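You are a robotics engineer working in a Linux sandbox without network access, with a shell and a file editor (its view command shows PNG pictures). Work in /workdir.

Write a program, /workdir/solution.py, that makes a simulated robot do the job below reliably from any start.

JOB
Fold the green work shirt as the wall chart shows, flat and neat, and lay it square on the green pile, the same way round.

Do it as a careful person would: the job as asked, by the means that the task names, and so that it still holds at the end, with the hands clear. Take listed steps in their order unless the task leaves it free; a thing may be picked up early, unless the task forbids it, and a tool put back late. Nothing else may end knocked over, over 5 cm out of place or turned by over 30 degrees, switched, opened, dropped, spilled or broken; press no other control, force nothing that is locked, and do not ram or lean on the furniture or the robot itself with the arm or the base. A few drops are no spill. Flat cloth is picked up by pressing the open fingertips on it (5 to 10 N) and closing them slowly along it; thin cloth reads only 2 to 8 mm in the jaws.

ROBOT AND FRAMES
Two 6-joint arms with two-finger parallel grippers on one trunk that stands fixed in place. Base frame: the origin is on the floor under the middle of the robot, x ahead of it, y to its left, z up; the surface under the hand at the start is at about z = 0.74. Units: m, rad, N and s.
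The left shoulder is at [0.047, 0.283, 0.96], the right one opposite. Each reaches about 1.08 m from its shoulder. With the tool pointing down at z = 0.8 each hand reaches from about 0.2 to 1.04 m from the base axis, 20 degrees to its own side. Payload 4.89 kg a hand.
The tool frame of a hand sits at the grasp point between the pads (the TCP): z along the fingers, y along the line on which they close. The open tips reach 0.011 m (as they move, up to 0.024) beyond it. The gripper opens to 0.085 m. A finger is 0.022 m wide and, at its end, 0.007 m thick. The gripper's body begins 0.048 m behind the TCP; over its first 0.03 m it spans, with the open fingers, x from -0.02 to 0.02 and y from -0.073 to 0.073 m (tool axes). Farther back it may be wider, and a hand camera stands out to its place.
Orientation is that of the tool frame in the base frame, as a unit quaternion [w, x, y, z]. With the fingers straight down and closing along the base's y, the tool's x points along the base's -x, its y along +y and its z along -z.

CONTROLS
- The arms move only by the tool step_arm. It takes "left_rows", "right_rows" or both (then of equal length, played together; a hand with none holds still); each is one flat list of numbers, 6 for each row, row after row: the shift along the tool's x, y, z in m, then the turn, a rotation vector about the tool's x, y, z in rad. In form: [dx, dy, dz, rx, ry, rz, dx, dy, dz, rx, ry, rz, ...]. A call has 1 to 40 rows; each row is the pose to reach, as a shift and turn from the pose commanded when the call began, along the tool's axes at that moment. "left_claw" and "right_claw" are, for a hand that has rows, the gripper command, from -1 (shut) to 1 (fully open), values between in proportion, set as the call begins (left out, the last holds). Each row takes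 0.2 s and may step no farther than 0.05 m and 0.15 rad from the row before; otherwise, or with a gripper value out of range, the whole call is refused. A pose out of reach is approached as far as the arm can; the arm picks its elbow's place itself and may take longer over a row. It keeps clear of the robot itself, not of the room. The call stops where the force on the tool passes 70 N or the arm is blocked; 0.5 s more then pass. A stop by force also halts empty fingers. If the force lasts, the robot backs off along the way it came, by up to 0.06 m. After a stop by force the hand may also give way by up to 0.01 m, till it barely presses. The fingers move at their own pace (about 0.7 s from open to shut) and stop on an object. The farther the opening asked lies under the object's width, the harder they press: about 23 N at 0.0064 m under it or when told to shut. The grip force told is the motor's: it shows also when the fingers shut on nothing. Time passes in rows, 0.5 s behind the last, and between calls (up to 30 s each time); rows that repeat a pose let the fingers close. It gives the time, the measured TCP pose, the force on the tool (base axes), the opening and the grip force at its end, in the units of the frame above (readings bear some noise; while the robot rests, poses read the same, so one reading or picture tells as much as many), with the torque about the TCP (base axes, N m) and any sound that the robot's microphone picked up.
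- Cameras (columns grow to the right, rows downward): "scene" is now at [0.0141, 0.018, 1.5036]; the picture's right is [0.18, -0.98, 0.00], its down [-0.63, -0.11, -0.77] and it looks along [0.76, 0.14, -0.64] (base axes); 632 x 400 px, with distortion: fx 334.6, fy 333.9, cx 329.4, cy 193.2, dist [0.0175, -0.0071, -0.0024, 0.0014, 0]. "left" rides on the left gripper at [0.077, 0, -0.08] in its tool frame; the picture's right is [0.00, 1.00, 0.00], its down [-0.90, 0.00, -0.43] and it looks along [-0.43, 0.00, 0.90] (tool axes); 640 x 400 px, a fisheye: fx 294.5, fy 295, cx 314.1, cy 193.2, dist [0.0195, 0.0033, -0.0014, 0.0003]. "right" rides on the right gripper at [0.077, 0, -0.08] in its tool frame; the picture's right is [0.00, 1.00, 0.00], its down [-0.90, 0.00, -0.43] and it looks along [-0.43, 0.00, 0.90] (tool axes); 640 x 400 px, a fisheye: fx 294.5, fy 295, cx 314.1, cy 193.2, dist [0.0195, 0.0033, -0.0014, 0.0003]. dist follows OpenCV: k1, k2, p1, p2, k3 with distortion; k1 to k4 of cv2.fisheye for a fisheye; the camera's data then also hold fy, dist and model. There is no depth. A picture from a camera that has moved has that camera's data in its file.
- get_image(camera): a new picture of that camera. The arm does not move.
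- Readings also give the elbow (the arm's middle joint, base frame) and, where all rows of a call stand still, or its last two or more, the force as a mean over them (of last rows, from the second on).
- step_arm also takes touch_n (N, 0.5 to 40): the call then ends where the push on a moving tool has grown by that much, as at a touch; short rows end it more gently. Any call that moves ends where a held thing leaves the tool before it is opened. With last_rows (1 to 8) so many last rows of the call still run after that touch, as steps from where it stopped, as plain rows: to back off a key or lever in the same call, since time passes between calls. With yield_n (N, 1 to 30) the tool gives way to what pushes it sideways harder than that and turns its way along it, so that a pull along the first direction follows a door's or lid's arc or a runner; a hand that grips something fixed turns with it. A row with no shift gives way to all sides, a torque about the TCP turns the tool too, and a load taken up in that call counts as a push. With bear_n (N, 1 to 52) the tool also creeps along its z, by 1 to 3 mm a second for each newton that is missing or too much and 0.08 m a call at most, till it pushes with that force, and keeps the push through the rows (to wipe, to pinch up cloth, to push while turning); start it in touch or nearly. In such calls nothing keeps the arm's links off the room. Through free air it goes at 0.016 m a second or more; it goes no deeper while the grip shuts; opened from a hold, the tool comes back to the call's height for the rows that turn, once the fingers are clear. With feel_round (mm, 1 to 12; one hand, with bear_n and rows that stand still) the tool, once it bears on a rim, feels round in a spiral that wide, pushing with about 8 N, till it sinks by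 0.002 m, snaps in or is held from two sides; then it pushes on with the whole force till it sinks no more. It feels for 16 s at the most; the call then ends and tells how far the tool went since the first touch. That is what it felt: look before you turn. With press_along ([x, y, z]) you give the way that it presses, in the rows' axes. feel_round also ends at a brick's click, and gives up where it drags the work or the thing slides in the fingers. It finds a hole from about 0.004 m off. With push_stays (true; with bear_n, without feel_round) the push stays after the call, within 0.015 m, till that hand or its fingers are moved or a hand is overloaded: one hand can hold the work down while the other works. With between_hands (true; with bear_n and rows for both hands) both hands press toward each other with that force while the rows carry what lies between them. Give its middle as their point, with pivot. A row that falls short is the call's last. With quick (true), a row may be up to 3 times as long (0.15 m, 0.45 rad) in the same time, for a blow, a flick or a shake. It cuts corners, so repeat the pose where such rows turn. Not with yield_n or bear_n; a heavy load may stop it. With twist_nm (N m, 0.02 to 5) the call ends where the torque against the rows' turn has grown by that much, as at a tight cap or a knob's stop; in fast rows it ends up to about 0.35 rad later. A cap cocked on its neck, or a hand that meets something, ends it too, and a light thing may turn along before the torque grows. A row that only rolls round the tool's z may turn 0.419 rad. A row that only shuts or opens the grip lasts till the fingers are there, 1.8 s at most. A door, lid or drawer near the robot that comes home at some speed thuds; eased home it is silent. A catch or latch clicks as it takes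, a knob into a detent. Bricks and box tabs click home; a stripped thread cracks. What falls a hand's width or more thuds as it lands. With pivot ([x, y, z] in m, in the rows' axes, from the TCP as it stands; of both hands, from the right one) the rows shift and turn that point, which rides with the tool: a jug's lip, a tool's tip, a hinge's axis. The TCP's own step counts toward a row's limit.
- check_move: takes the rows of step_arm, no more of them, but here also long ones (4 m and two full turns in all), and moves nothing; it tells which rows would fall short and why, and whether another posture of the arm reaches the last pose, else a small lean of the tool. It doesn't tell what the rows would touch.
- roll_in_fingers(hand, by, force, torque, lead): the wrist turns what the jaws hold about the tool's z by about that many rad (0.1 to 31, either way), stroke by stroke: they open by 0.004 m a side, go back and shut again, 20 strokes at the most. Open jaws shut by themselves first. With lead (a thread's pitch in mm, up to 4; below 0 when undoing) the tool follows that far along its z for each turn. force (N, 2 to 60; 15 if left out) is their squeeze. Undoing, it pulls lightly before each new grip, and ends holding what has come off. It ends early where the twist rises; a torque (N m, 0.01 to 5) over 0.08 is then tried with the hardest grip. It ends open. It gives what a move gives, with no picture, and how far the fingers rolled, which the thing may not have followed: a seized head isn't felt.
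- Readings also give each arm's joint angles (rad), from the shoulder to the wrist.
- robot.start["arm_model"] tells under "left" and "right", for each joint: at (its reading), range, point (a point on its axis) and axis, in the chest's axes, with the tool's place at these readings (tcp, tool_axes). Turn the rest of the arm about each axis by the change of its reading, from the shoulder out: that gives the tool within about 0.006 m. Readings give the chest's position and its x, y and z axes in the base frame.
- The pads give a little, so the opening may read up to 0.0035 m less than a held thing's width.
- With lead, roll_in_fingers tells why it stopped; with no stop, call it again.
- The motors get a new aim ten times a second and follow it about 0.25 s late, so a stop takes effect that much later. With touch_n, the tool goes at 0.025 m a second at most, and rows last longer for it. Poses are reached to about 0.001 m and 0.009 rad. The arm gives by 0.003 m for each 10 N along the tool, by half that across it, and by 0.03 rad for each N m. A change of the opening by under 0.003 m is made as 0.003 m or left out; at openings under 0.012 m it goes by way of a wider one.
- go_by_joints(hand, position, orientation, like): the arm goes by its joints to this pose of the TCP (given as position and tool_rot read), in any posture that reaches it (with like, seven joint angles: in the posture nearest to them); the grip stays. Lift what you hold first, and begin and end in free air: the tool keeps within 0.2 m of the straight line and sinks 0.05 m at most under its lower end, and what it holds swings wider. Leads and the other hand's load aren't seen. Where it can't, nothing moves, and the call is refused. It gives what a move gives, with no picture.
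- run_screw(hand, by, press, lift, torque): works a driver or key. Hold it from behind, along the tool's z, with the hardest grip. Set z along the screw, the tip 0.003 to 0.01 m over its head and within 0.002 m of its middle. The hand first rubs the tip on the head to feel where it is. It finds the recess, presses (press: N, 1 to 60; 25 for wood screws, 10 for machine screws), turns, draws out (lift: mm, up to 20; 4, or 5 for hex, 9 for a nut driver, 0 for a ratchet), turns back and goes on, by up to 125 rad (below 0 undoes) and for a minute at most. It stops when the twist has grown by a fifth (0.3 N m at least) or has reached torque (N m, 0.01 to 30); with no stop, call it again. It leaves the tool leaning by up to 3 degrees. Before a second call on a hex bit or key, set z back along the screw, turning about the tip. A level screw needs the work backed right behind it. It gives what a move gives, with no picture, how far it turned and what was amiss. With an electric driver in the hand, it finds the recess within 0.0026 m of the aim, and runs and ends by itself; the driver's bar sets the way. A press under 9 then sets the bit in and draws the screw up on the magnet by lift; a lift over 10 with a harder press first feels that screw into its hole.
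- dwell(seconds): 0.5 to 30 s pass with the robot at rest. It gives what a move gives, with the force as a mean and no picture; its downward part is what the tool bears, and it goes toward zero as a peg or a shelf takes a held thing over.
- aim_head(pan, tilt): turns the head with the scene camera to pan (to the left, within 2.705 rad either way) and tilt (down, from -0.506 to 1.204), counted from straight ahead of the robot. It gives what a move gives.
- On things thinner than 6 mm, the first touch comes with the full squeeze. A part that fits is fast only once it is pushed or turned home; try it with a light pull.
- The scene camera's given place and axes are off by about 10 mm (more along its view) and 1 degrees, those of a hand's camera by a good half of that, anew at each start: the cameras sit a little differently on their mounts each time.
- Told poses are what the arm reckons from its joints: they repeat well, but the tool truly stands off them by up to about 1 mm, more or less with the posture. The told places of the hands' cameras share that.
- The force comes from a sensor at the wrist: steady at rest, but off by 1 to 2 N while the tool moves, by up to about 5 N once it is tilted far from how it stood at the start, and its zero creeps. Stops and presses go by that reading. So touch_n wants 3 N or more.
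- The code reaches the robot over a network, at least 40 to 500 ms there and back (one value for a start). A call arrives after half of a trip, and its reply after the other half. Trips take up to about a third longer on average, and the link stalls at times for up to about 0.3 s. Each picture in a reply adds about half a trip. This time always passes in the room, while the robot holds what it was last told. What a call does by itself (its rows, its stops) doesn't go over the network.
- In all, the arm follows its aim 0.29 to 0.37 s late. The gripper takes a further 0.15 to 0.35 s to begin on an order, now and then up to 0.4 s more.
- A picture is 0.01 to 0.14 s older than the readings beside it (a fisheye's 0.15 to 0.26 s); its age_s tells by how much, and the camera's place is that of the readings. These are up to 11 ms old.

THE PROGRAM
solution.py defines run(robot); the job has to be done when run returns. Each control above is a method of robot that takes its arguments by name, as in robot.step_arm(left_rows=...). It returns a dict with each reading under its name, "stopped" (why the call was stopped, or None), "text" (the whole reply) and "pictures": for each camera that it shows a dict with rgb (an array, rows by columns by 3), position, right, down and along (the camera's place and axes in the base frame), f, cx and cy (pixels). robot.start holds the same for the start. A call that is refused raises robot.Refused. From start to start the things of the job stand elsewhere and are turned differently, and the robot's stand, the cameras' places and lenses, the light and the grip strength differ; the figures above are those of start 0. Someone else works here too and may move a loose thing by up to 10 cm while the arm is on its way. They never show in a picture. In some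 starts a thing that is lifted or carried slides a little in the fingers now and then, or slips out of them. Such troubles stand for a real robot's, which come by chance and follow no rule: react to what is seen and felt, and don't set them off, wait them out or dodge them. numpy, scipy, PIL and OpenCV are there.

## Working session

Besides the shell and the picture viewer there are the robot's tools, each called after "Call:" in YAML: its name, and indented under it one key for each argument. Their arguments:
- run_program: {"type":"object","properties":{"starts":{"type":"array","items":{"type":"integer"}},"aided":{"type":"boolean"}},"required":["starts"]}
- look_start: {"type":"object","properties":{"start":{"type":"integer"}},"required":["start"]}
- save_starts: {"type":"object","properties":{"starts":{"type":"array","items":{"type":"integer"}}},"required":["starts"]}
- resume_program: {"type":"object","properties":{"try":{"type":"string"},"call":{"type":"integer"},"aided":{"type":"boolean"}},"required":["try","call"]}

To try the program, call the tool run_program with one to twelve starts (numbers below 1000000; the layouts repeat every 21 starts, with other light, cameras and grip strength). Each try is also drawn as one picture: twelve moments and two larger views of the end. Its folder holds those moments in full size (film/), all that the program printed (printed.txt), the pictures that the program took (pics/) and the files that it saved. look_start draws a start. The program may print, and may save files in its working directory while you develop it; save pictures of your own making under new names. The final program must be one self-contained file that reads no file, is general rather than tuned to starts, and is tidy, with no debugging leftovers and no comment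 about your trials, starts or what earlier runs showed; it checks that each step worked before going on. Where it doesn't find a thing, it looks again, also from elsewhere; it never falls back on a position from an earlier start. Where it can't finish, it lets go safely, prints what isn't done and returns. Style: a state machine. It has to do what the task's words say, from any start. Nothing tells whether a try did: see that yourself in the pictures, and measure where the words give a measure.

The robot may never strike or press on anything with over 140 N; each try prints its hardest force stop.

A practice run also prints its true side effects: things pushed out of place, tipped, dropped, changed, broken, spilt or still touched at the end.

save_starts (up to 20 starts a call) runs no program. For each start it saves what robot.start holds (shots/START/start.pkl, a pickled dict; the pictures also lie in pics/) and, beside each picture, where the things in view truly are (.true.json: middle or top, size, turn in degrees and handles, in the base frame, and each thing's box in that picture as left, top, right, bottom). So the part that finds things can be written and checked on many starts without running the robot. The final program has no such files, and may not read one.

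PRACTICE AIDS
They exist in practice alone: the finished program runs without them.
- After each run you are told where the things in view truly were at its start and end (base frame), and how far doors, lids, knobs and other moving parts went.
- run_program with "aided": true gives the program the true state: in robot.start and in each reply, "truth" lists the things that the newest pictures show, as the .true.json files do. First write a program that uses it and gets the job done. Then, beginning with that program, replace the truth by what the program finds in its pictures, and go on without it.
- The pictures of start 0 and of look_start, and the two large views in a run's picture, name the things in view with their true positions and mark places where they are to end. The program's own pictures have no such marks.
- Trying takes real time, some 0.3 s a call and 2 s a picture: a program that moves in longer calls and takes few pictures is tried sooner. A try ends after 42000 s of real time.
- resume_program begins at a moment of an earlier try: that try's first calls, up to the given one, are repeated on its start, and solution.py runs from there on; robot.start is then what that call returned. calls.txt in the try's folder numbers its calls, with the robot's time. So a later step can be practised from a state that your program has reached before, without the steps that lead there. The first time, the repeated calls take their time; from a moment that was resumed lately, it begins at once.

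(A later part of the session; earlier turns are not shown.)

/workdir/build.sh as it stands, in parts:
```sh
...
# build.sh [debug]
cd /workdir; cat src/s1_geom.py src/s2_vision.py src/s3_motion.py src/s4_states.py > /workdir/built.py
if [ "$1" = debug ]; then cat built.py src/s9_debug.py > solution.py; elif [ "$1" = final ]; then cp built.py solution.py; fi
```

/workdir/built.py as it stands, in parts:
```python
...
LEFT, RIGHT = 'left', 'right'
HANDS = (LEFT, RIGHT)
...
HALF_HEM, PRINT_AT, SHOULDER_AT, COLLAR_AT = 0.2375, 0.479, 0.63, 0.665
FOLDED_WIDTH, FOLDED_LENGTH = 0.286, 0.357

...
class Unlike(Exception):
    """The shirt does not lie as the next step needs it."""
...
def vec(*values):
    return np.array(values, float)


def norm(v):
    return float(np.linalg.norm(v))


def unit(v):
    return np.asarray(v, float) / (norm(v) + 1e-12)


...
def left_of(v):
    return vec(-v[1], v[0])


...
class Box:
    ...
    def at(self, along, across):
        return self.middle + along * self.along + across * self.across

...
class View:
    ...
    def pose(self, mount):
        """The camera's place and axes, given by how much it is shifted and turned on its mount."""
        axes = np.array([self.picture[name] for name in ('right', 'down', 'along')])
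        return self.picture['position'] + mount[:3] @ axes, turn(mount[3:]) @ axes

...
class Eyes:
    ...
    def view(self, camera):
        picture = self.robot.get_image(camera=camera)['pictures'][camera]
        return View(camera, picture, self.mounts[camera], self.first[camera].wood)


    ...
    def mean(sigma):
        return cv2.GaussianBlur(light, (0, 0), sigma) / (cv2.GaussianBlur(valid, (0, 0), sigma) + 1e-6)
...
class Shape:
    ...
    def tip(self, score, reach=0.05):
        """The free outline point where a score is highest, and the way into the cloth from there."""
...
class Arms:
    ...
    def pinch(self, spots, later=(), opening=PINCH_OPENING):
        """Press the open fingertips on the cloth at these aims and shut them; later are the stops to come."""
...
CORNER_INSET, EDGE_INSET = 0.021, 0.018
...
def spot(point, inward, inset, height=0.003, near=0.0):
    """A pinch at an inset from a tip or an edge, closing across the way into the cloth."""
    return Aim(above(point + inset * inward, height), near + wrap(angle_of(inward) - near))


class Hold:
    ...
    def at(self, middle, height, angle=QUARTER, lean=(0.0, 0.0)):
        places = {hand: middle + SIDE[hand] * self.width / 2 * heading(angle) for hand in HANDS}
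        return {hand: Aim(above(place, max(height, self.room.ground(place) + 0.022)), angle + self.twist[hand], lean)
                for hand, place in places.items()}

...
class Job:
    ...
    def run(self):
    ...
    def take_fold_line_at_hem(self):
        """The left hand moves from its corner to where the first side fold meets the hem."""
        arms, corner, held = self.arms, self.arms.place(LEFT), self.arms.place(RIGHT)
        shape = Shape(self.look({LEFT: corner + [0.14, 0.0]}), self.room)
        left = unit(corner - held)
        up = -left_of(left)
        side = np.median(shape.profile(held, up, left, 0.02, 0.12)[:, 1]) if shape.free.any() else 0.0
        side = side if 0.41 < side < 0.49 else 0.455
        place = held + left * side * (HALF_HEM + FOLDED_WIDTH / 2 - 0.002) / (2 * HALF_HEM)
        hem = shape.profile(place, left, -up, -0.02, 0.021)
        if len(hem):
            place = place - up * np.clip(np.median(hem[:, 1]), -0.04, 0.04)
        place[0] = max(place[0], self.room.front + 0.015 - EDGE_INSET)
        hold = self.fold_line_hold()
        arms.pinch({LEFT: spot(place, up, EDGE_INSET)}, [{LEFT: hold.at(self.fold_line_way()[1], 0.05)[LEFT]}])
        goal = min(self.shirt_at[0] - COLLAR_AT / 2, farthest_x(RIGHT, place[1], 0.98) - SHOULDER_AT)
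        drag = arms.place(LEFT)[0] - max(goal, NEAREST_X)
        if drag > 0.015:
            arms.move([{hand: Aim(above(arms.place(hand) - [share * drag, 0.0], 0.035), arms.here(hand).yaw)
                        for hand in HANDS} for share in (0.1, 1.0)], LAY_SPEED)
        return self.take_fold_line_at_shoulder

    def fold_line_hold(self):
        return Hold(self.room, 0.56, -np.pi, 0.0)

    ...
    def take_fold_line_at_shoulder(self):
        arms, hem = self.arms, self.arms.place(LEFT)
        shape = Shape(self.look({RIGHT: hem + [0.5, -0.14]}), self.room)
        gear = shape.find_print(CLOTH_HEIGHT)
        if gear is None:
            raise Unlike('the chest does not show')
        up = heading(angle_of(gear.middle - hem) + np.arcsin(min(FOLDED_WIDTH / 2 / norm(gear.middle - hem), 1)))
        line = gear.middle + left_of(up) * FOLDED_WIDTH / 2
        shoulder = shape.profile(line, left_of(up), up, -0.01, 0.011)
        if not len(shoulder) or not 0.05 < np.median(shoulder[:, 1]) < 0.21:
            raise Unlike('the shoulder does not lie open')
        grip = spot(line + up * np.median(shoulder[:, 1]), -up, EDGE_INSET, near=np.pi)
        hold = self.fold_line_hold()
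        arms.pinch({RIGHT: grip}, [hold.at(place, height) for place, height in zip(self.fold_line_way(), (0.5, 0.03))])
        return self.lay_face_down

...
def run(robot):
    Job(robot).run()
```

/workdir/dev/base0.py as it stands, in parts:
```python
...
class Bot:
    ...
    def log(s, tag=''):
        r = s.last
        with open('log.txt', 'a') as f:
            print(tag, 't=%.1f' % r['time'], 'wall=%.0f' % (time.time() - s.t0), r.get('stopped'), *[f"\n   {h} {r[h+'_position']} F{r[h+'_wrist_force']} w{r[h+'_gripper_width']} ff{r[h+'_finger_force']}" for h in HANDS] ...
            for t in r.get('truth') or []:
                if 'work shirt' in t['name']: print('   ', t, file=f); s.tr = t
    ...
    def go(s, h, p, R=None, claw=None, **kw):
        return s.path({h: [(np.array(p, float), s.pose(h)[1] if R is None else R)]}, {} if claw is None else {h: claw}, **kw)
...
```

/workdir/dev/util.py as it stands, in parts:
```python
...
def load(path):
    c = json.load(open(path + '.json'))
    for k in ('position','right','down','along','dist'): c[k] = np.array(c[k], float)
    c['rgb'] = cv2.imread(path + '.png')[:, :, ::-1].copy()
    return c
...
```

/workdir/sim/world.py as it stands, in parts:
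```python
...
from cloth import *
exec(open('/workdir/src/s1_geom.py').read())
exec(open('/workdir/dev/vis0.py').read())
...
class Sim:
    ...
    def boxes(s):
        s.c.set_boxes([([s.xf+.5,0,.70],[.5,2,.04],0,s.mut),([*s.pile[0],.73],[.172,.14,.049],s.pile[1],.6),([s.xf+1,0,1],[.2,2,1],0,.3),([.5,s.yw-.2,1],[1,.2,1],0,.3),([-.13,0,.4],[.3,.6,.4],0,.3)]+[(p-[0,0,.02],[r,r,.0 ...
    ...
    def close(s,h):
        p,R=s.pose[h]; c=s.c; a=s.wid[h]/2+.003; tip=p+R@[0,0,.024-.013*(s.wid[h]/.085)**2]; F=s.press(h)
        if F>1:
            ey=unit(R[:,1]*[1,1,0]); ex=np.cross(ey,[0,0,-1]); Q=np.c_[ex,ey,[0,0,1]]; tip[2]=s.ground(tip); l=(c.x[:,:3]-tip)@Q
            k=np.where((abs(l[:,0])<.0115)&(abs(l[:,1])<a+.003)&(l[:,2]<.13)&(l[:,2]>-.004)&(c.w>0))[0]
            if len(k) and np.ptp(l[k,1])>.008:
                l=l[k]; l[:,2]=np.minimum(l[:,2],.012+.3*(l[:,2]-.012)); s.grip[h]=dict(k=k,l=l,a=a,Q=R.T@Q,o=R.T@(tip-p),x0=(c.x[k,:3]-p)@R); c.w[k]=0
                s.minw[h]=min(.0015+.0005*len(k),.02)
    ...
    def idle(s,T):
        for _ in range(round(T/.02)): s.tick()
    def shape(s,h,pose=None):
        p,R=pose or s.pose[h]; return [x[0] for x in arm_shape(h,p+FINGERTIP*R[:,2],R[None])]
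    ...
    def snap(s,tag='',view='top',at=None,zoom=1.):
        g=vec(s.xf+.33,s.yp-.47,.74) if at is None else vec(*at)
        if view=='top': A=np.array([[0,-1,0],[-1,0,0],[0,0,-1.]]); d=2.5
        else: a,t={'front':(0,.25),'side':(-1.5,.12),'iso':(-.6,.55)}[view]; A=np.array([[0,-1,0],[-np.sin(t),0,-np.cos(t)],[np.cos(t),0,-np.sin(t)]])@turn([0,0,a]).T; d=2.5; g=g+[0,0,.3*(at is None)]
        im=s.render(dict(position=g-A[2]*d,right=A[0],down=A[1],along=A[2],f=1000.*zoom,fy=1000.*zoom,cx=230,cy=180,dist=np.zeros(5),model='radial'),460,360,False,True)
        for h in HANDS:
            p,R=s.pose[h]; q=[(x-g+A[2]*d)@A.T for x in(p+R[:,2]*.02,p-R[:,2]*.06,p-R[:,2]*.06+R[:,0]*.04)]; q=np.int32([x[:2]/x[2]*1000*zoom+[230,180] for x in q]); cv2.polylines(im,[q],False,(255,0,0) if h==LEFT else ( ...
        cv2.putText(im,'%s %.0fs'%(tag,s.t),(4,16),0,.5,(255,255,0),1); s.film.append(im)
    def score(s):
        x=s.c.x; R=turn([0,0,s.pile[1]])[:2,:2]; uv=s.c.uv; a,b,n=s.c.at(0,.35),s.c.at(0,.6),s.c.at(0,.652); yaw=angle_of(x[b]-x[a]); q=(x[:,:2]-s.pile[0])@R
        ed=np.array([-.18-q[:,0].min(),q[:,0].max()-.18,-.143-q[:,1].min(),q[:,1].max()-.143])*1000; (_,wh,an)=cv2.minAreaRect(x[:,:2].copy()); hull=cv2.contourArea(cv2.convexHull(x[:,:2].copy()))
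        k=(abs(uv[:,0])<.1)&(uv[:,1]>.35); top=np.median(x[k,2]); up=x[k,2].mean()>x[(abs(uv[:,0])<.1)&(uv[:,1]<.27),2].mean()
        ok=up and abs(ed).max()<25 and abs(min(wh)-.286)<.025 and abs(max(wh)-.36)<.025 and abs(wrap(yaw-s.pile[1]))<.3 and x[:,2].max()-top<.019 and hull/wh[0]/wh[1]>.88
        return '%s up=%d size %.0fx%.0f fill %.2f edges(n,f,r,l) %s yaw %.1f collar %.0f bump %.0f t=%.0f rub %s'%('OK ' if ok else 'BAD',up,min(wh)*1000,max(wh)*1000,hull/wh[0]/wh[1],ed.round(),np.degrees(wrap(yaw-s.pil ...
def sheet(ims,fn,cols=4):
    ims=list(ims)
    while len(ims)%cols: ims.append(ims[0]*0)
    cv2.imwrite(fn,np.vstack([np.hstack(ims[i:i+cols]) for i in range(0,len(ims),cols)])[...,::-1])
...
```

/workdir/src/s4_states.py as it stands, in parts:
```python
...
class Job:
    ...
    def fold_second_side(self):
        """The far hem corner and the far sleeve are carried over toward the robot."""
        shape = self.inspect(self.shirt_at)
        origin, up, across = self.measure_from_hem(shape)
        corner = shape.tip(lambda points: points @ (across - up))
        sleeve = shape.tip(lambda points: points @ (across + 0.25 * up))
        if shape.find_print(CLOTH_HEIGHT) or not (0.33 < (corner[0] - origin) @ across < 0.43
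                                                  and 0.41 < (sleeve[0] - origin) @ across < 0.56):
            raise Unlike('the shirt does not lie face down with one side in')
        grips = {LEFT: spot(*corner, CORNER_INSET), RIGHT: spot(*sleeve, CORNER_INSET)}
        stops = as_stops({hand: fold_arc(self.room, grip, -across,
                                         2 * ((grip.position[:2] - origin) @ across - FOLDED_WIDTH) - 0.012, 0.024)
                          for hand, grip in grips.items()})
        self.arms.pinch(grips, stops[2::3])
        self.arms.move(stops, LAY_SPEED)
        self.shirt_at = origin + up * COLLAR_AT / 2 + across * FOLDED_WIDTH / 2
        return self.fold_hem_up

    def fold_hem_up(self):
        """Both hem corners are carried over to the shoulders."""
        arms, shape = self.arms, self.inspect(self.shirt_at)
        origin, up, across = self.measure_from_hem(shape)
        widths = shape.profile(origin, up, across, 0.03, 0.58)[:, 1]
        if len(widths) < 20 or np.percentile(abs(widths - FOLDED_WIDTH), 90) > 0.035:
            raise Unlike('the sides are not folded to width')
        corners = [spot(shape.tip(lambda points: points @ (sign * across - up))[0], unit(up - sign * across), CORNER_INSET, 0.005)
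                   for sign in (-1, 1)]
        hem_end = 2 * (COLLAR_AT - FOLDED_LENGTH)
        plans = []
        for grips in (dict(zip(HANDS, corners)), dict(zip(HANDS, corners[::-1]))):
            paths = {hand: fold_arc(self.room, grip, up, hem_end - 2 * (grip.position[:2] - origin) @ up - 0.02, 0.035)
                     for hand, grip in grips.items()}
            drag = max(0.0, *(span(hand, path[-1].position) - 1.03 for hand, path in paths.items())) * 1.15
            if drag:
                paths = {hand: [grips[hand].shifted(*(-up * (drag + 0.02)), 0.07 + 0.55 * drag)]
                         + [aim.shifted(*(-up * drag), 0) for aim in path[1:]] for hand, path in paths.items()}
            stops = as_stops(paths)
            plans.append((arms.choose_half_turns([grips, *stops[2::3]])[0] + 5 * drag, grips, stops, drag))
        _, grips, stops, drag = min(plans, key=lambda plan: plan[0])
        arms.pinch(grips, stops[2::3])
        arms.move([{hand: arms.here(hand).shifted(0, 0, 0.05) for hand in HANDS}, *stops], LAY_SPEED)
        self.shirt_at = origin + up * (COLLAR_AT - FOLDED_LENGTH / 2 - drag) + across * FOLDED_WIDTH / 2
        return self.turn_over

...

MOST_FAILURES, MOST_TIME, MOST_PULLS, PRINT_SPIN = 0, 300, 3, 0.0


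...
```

View /workdir/pics/s19.png

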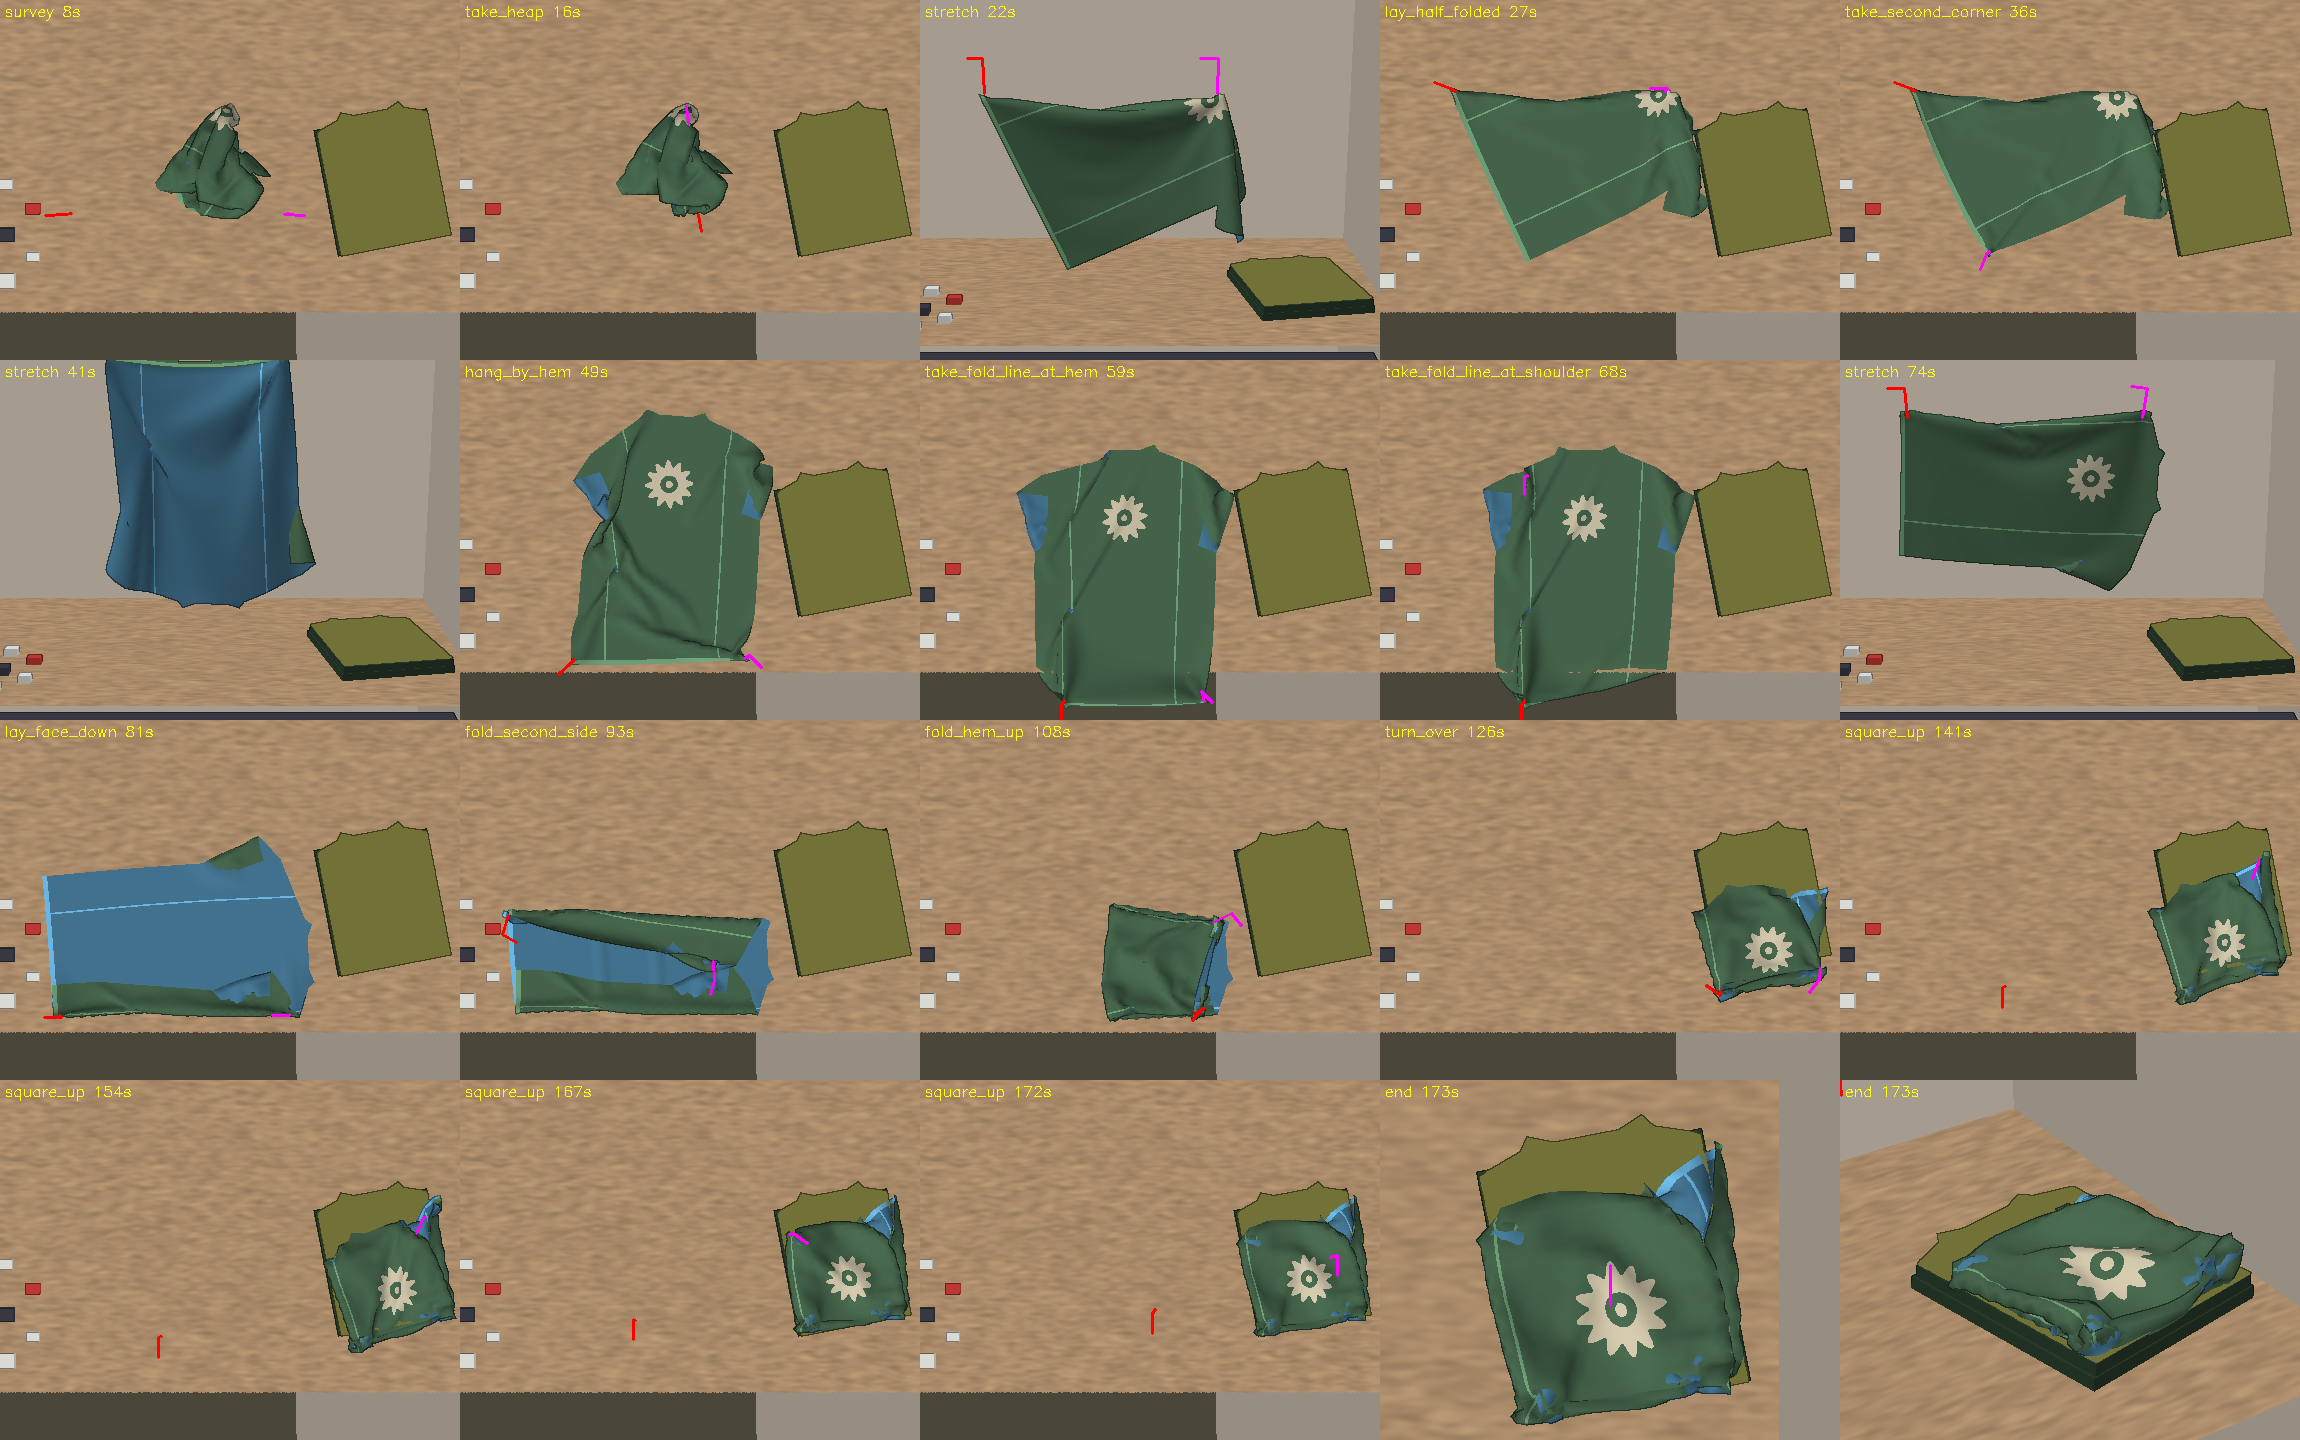

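```bash
cd /workdir/sim && cat > go.py <<'E'
"""go.py starts [key=value ...]: run the sources in my simulator. begin=/until= state names, every= film period, view="""
import sys,time,subprocess,traceback,io,contextlib,copy
from world import *
STATES='survey take_heap take_tail toss lay_half_folded take_second_corner hang_by_hem swap_hands take_fold_line_at_hem take_fold_line_at_shoulder lay_face_down fold_second_side fold_hem_up turn_over square_up check put_down'.split()
TAB=(-.222,.016)
class Until(BaseException): pass
def freeze(o,G):
    if type(o).__name__ in G and isinstance(G[type(o).__name__],type) and type(o).__module__=='builtins' or type(o).__name__ in('Box','Print','Room','Arms','Eyes','View','Job','Hold','Aim'):
        return ('__obj__',type(o).__name__,{k:freeze(v,G) for k,v in o.__dict__.items() if k not in('robot','room') and not callable(v)})
    if isinstance(o,dict): return {k:freeze(v,G) for k,v in o.items()}
    return o
def thaw(o,G):
    if isinstance(o,tuple) and len(o)==3 and isinstance(o[0],str) and o[0]=='__obj__':
        x=G[o[1]].__new__(G[o[1]]); x.__dict__.update({k:thaw(v,G) for k,v in o[2].items()}); return x
    if isinstance(o,dict): return {k:thaw(v,G) for k,v in o.items()}
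    return o
def folds(s):
    c=s.c; x=c.x[:,:2]; uv=c.uv; out=[]
    a,b=c.at(0,.36),c.at(0,.62); up=unit(x[b]-x[a]); ac=left_of(up)
    for y in(.03,.2,.36,.5,.6):
        k=np.where(abs(uv[:,1]-y)<.012)[0]; r=x[k]@ac; out.append('%.0f..%.0f(%.0f)'%(uv[k[r.argmin()],0]*1000,uv[k[r.argmax()],0]*1000,np.ptp(r)*1000))
    t=x@up; return ' '.join(out)+' len %.0f top %.0f'%(np.ptp(t)*1000,(c.x[:,2].max()-.74)*1000)
def trial(n,cheat=True,slips=(),seed=None,par={},over={},verbose=True,film=True,mut=.5,begin=None,until=None,every=0,view='top',zoom=1.6,tag='',skip=0):
    G={}; exec(compile(''.join(open('/workdir/src/'+f).read() for f in('s1_geom.py','s2_vision.py','s3_motion.py','s4_states.py')),'/workdir/built.py','exec'),G); G.update(over)
    out='/tmp/sim%d%s'%(n,tag); os.makedirs(out,exist_ok=True); s=Sim(n,out=out,seed=seed,par=par,mut=mut); J=G['Job']; job=J(s); log=[]
    if begin:
        sd,jd,rd=pickle.load(open(f'{out}/{begin}.pkl','rb')); s.__dict__.update(sd); s.film=[]; s.warn=[]; job.__dict__.update(thaw(jd,G).__dict__); job.room=job.arms.room=thaw(rd,G); job.arms.robot=job.eyes.robot=s
        s.par.update(par); s.mut=mut; s.boxes()
    s.slips=list(slips); t00=s.t
    def centre(): x=s.c.x[:,:3]; return (x.max(0)+x.min(0))/2
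    if every:
        tick=s.tick; nxt=[s.t+skip]
        def tk():
            tick()
            if s.t>=nxt[0] and s.quiet<5:
                nxt[0]=s.t+every
                for v in view.split(','): s.snap(log[-1],v,at=centre(),zoom=zoom)
        s.tick=tk
    def wrapstate(name):
        f=getattr(J,name)
        def g(self,*a):
            if name not in log and name!=begin and name!='survey':
                pickle.dump(({k:v for k,v in s.__dict__.items() if not callable(v) and k not in('film','ray','wood','start')},freeze(job,G),freeze(job.room,G)),open(f'{out}/{name}.pkl','wb'))
            if verbose: print('%6.1f %s'%(s.t,name),folds(s) if name in('fold_second_side','fold_hem_up','turn_over') else s.score() if name=='square_up' else '')
            if name==until and log: raise Until
            log.append(name)
            try: return f(self,*a)
            finally:
                if film and not every and name not in('survey','take_heap'): s.snap(name)
        g.__name__=name; setattr(J,name,g)
    for name in STATES:
        if hasattr(J,name): wrapstate(name)
    if begin: J.survey=getattr(J,begin)
    st=G['Arms'].stretch; fresh=[1] if begin and begin not in('take_heap','lay_half_folded') else []
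    def stretch(self,most):
        if cheat and log[-1]=='lay_half_folded' and not fresh:
            fresh.append(1); c=s.c; a,b=vec(*TAB),vec(0,.50); c.w[:]=1; c.v[:]=0
            pl,pr=[s.pose[h][0]+s.pose[h][1][:,2]*.018 for h in HANDS]; e=unit(b-a); t=(c.uv-a)@e/norm(b-a); r=(c.uv-a)@left_of(e)
            E=pr-pl; N=unit(np.cross([0,0,1],E)); c.x[:,:3]=pl+t[:,None]*E+np.outer(r*.6,N)+np.outer(-.8*abs(r)-.10*np.sin(np.pi*np.clip(t,0,1)),[0,0,1]); c.p[:]=c.x
            for h,uv in((LEFT,a),(RIGHT,b)):
                k=np.where(np.linalg.norm(c.uv-uv,axis=1)<.018)[0]; p,R=s.pose[h]; c.w[k]=0; q=(c.x[k,:3]-p)@R
                s.grip[h]=dict(k=k,fixed=q); s.minw[h]=s.wid[h]=.004
            t0=s.t
            for d,T in((400,.3),(60,.6),(15,1.),(1.5,.5)): c.damp=d; s.quiet=-200; s.idle(T)
            s.quiet=0; s.t=t0
        r=st(self,most)
        if verbose: print('       stretch %.3f'%r,{h:s.c.uv[s.grip[h]['k']].mean(0).round(3) for h in HANDS if s.grip[h]})
        if film and not every and log[-1]!='lay_half_folded': s.snap('stretch','front')
        return r
    G['Arms'].stretch=stretch
    if cheat and not fresh:
        close=s.close; done=set()
        def cl(h):
            if log[-1]=='take_heap' and h not in done and not fresh:
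                done.add(h); c=s.c; p,R=s.pose[h]; k=np.argsort(np.linalg.norm(c.x[:,:3]-p,axis=1))[:3] if h==RIGHT else np.array([c.at(*TAB)])
                s.grip[h]=dict(k=k,fixed=(c.x[k,:3]-p)@R*.3+[0,0,.012]); c.w[k]=0; s.minw[h]=.004
            else: close(h)
        s.close=cl
    t=time.time()
    try: job.run()
    except Until: pass
    except Exception: traceback.print_exc()
    r=job.room
    if verbose and not begin: print('room',np.round([r.front-s.xf,r.back-s.xf-.8,r.wall-s.yw,r.left-s.yp,r.tall-s.yp],3),'pile',r.pile and (r.pile.middle-s.pile[0]).round(3),r.pile and round(r.pile.angle-s.pile[1],3))
    s.idle(1); print(n,log[-1],s.score() if not until else folds(s),'wall %.0f'%(time.time()-t),s.warn,flush=True); s.snap('end',at=centre(),zoom=2 if not until else zoom); s.snap('end','iso',at=centre(),zoom=2 if not until else zoom)
    pickle.dump(s.film,open(out+'/film.pkl','wb'))
    sheet(s.film[-20:],'/workdir/pics/s%d.png'%n,4 if len(s.film)<=16 else 5); return s,job,G
if __name__=='__main__':
    subprocess.run('/workdir/build.sh')
    def val(x):
        try: return eval(x,{})
        except Exception: return x
    kw={a.split('=')[0]:val(a.split('=',1)[1]) for a in sys.argv[2:]}
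    for n in eval('['+sys.argv[1]+']'): trial(n,**kw)
E
cat > ends.py <<'E'
import sys,pickle; from world import sheet
idx=eval('['+sys.argv[2]+']'); ims=[]
for n in sys.argv[1].split(','):
    f=pickle.load(open(f'/tmp/sim{n}/film.pkl','rb'))
    import cv2
    for i in idx:
        im=f[min(i,len(f)-1)].copy(); cv2.putText(im,n,(4,350),0,.6,(255,255,255),2); ims.append(im)
sheet(ims,'/workdir/pics/a.png',int(sys.argv[3]) if len(sys.argv)>3 else 4)
E
cd /workdir && python - <<'E'
s=open('src/s4_states.py').read()
old=s[s.index("        line = gear.middle + left_of(up) * FOLDED_WIDTH / 2\n"):s.index("        hold = self.fold_line_hold()\n        arms.pinch({RIGHT: grip}, [hold.at(place")]
new='''        left = left_of(up)
        collar = shape.tip(lambda points: points @ (up + 0.15 * left))[0]
        rim = shape.outline[shape.free & ((shape.outline - collar) @ left > 0.02)]
        rim = rim[abs(np.linalg.norm(rim - collar, axis=1) - COLLAR_TO_FOLD) < 0.003]
        if not len(rim) or abs((collar - gear.middle) @ left - 0.07) > 0.05 or abs((collar - hem) @ up - 0.63) > 0.07:
            raise Unlike('the shoulder does not lie open')
        grip = spot(rim[np.argmax(rim @ up)], -up, EDGE_INSET, near=np.pi)
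'''
s=s.replace(old,new)
open('src/s4_states.py','w').write(s)
s=open('src/s1_geom.py').read()
s=s.replace("FOLDED_WIDTH, FOLDED_LENGTH = 0.286, 0.357","FOLDED_WIDTH, FOLDED_LENGTH, COLLAR_TO_FOLD = 0.286, 0.357, 0.076")
open('src/s1_geom.py','w').write(s)
E
cd sim; (python go.py 19,5 until=fold_hem_up > /tmp/o1 & python go.py 10,3 until=fold_hem_up > /tmp/o2; wait); cat /tmp/o1 /tmp/o2; python ends.py 19,5,10,3 3,5,8,9
```

```text
   0.0 survey 
   7.8 take_heap 
  15.8 lay_half_folded 
       stretch 0.525 {'left': array([-0.224,  0.015]), 'right': array([-0. ,  0.5])}
  26.6 take_second_corner 
  35.8 hang_by_hem 
       stretch 0.420 {'left': array([-0.224,  0.015]), 'right': array([0.222, 0.022])}
  48.9 take_fold_line_at_hem 
  59.2 take_fold_line_at_shoulder 
  68.2 lay_face_down 
       stretch 0.578 {'left': array([-0.139,  0.02 ]), 'right': array([-0.113,  0.612])}
  80.1 fold_second_side -123..238(351) -123..238(353) -123..238(353) -115..295(400) -90..238(321) len 668 top 52
fold_second_side: the shirt does not lie face down with one side in
Not done: the shirt does not lie folded and square on the pile.
room [-0.    -0.01   0.02   0.002  0.172] pile [-0.009 -0.003] 0.008
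19 fold_second_side -123..238(360) -123..238(356) -123..238(356) -115..295(403) -106..238(339) len 667 top 24 wall 20 []
   0.0 survey 
   7.8 take_heap 
  15.8 lay_half_folded 
       stretch 0.525 {'left': array([-0.224,  0.015]), 'right': array([-0. ,  0.5])}
  26.6 take_second_corner 
  35.8 hang_by_hem 
       stretch 0.420 {'left': array([-0.224,  0.015]), 'right': array([0.221, 0.024])}
  48.9 take_fold_line_at_hem 
  57.7 take_fold_line_at_shoulder 
  66.9 lay_face_down 
       stretch 0.581 {'left': array([-0.147,  0.022]), 'right': array([-0.139,  0.609])}
  79.0 fold_second_side -123..238(359) -139..238(364) -131..238(361) -131..295(406) -123..238(345) len 650 top 87
  91.6 fold_hem_up -139..106(245) -139..106(240) -139..115(241) -131..131(239) -123..139(250) len 644 top 53
room [-0.    -0.01   0.02   0.003  0.178] pile [-0.011 -0.001] 0.0
5 fold_second_side -139..123(244) -139..106(241) -139..115(242) -131..131(239) -123..139(250) len 645 top 53 wall 19 ['overstretch 2 @88.0']
   0.0 survey 
   7.8 take_heap 
  15.8 lay_half_folded 
       stretch 0.525 {'left': array([-0.224,  0.015]), 'right': array([-0. ,  0.5])}
  26.6 take_second_corner 
  35.9 hang_by_hem 
       stretch 0.421 {'left': array([-0.224,  0.015]), 'right': array([0.222, 0.022])}
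  49.0 take_fold_line_at_hem 
  57.8 take_fold_line_at_shoulder 
  67.0 lay_face_down 
       stretch 0.575 {'left': array([-0.147,  0.022]), 'right': array([-0.136,  0.611])}
  79.1 fold_second_side -123..238(355) -123..238(354) -139..238(365) -131..295(419) -123..238(351) len 669 top 46
  92.0 fold_hem_up -139..139(261) -139..123(257) -139..115(243) -115..115(218) -106..106(201) len 663 top 49
room [-0.   -0.01  0.02  0.    0.18] pile [-0.013 -0.005] -0.009
10 fold_second_side -139..139(261) -139..123(257) -139..115(242) -115..115(218) -106..106(201) len 663 top 49 wall 28 ['overstretch 2 @88.1', 'overstretch 3 @90.7']
   0.0 survey 
   7.8 take_heap 
  15.8 lay_half_folded 
       stretch 0.525 {'left': array([-0.224,  0.015]), 'right': array([-0. ,  0.5])}
  26.6 take_second_corner 
  35.9 hang_by_hem 
       stretch 0.420 {'left': array([-0.224,  0.015]), 'right': array([0.222, 0.022])}
  48.9 take_fold_line_at_hem 
  59.0 take_fold_line_at_shoulder 
take_fold_line_at_shoulder: the shoulder does not lie open
Not done: the shirt does not lie folded and square on the pile.
room [-0.    -0.01   0.02   0.002  0.177] pile [-0.007  0.001] -0.005
3 take_fold_line_at_shoulder 238..-238(406) 238..-238(419) 238..-238(427) 328..-295(478) 172..-238(353) len 664 top 57 wall 14 []
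```

View /workdir/pics/a.png

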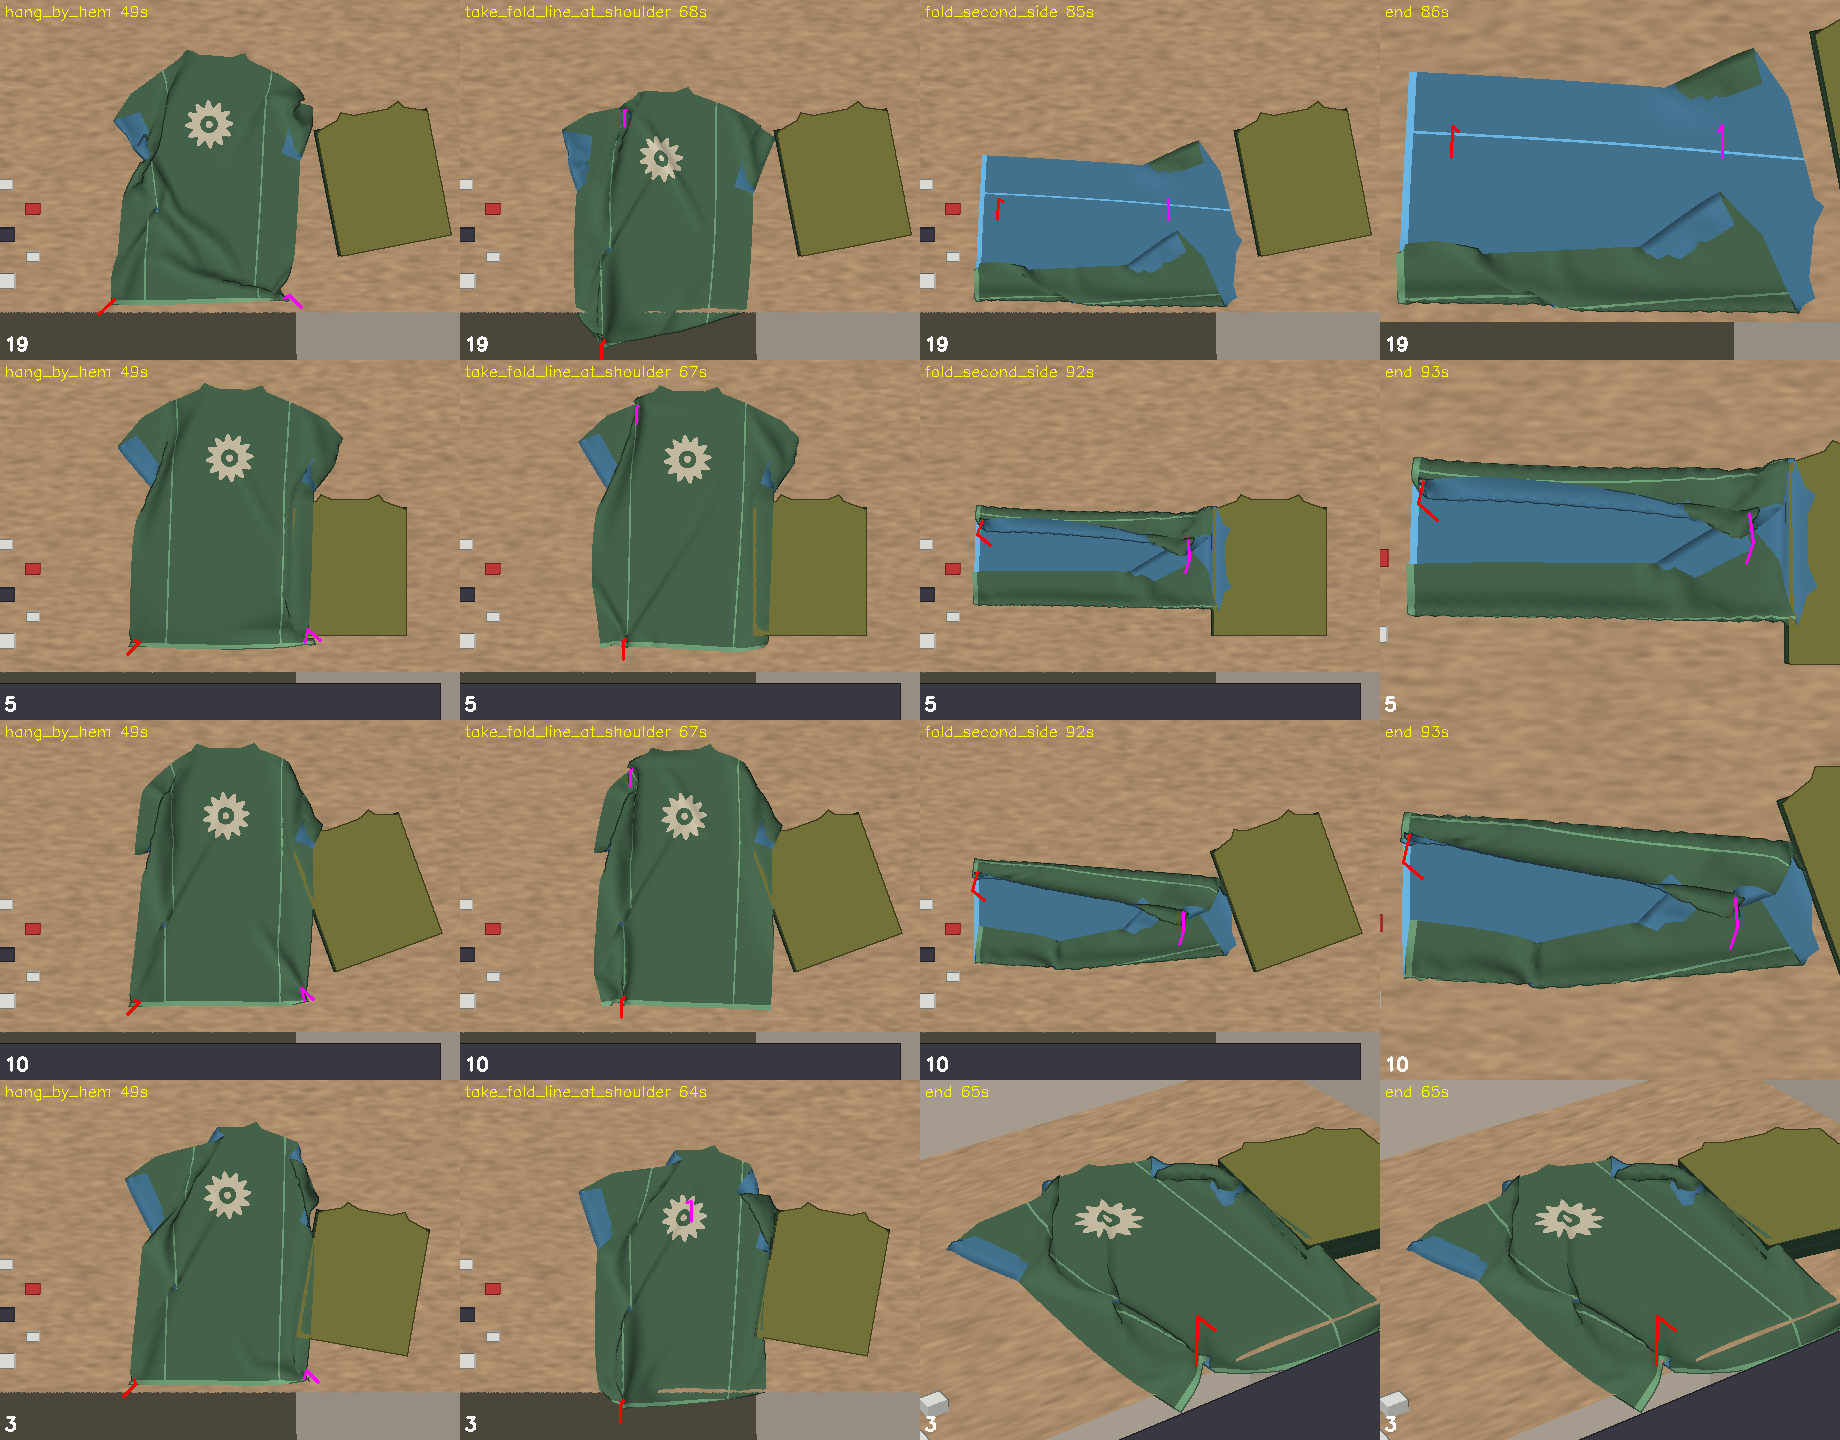

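```bash
cd /workdir && python - <<'E'
s=open('sim/go.py').read()
s=s.replace("        r=st(self,most)\n","""        if cheat and log[-1]=='hang_by_hem' and all(s.grip.values()):
            c=s.c; us={h:c.uv[s.grip[h]['k']].mean(0) for h in HANDS}
            if all(abs(u[0])>.19 and u[1]<.05 for u in us.values()):
                a,b=[vec(np.sign(us[h][0])*.232,.006) for h in HANDS]; c.w[:]=1; c.v[:]=0
                pl,pr=[s.pose[h][0]+s.pose[h][1][:,2]*.015 for h in HANDS]; t=(c.uv[:,0]-a[0])/(b[0]-a[0]); E=pr-pl; N=unit(np.cross([0,0,1],E)); sg=s.rg.choice([-1,1])
                c.x[:,:3]=pl+t[:,None]*E+np.outer(-(c.uv[:,1]-.006),[0,0,1])+np.outer(sg*.08*np.sin(np.pi*np.clip(t,-.2,1.2)),N); c.p[:]=c.x
                for h,uv in((LEFT,a),(RIGHT,b)):
                    k=np.array([c.at(*uv)]); p,R=s.pose[h]; c.w[k]=0; s.grip[h]=dict(k=k,fixed=vec(0,0,.015)[None])
                t0=s.t
                for d,T in((400,.3),(60,.6),(15,1.),(3,.5)): c.damp=d; s.quiet=-200; s.idle(T)
                s.quiet=0; s.t=t0
        r=st(self,most)
""").replace("(15,1.),(1.5,.5)","(15,1.),(3,.5)")
open('sim/go.py','w').write(s)
w=open('sim/world.py').read()
w=w.replace("(abs(l[:,1])<a+.003)&","(abs(l[:,1])<a*.62)&").replace("np.ptp(l[k,1])>.008","True")
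open('sim/world.py','w').write(w)
s=open('src/s4_states.py').read()
s=s.replace("across - FOLDED_WIDTH) - 0.012, 0.024)","across - FOLDED_WIDTH) - SIDE_LOSS[hand], 0.024)").replace("@ up - 0.02, 0.035)","@ up - HEM_LOSS, 0.035)")
s=s.replace("MOST_FAILURES, MOST_TIME, MOST_PULLS, PRINT_SPIN = 0, 300, 3, 0.0","MOST_FAILURES, MOST_TIME, MOST_PULLS, PRINT_SPIN = 0, 300, 3, 0.0\nSIDE_LOSS, HEM_LOSS = {LEFT: 0.025, RIGHT: 0.045}, 0.03")
open('src/s4_states.py','w').write(s)
E
cd sim; (python go.py 19,5 until=turn_over > /tmp/o1 & python go.py 10,3 until=turn_over > /tmp/o2; wait); cat /tmp/o1 /tmp/o2 | grep -v 'survey\|take_heap\|half_f\|second_c\|0.525\|by_hem $'; python ends.py 19,5,10,3 5,7,8,10
```

```text
       stretch 0.470 {'left': array([-0.238,  0.   ]), 'right': array([0.238, 0.   ])}
  49.9 take_fold_line_at_hem 
  60.4 take_fold_line_at_shoulder 
  69.7 lay_face_down 
       stretch 0.576 {'left': array([-0.143,  0.021]), 'right': array([-0.135,  0.607])}
  81.4 fold_second_side -139..238(361) -139..238(364) -131..238(364) -131..348(409) -123..238(358) len 668 top 50
  93.3 fold_hem_up -139..156(273) -123..156(269) -131..156(269) -131..147(268) -123..156(273) len 663 top 55
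 107.3 turn_over -139..156(267) -139..172(282) -147..188(316) -131..164(294) -139..156(278) len 343 top 69
room [-0.    -0.01   0.02   0.002  0.172] pile [-0.009 -0.003] 0.008
19 fold_hem_up -139..156(267) -139..172(282) -147..188(318) -131..164(294) -139..156(280) len 342 top 69 wall 29 ['overstretch 2 @90.4']
       stretch 0.467 {'left': array([-0.238,  0.   ]), 'right': array([0.238, 0.   ])}
  49.8 take_fold_line_at_hem 
  60.0 take_fold_line_at_shoulder 
  69.2 lay_face_down 
       stretch 0.583 {'left': array([-0.143,  0.021]), 'right': array([-0.135,  0.607])}
  81.3 fold_second_side -123..238(358) -139..238(360) -131..238(361) -131..295(408) -123..238(349) len 651 top 86
  93.5 fold_hem_up -139..156(283) -139..156(276) -131..156(275) -131..164(275) -123..156(277) len 646 top 54
 108.0 turn_over -139..156(273) -156..172(297) -156..180(330) -147..164(298) -139..156(283) len 314 top 106
room [-0.    -0.01   0.02   0.003  0.178] pile [-0.011 -0.001] 0.0
5 fold_hem_up -139..156(273) -156..172(296) -156..180(330) -147..164(298) -139..156(283) len 314 top 106 wall 22 []
       stretch 0.467 {'left': array([-0.238,  0.   ]), 'right': array([0.238, 0.   ])}
  49.9 take_fold_line_at_hem 
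  60.1 take_fold_line_at_shoulder 
  69.3 lay_face_down 
       stretch 0.584 {'left': array([-0.143,  0.021]), 'right': array([-0.135,  0.607])}
  81.4 fold_second_side -123..238(360) -139..238(362) -131..238(364) -131..295(416) -123..238(354) len 655 top 49
  93.3 fold_hem_up -139..156(281) -139..156(276) -131..156(278) -131..164(283) -123..172(280) len 656 top 54
 107.3 turn_over -139..156(276) -139..172(282) -147..180(316) -147..164(296) -139..172(285) len 327 top 100
room [-0.   -0.01  0.02  0.    0.18] pile [-0.013 -0.005] -0.009
10 fold_hem_up -139..156(276) -139..172(282) -147..180(316) -147..164(296) -139..172(286) len 327 top 100 wall 32 []
       stretch 0.469 {'left': array([-0.238,  0.   ]), 'right': array([0.238, 0.   ])}
  49.9 take_fold_line_at_hem 
  60.2 take_fold_line_at_shoulder 
  69.5 lay_face_down 
       stretch 0.575 {'left': array([-0.143,  0.021]), 'right': array([-0.135,  0.607])}
  81.2 fold_second_side -123..238(361) -139..238(365) -131..238(364) -131..295(418) -123..238(359) len 654 top 47
  93.5 fold_hem_up -139..156(285) -139..156(274) -131..156(271) -131..164(264) -123..156(269) len 644 top 52
 107.5 turn_over -139..156(280) -156..172(284) -147..180(318) -131..164(288) -123..156(261) len 323 top 67
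room [-0.    -0.01   0.02   0.002  0.177] pile [-0.007  0.001] -0.005
3 fold_hem_up -139..156(280) -156..172(284) -147..180(318) -131..164(288) -123..156(261) len 323 top 67 wall 26 []
```

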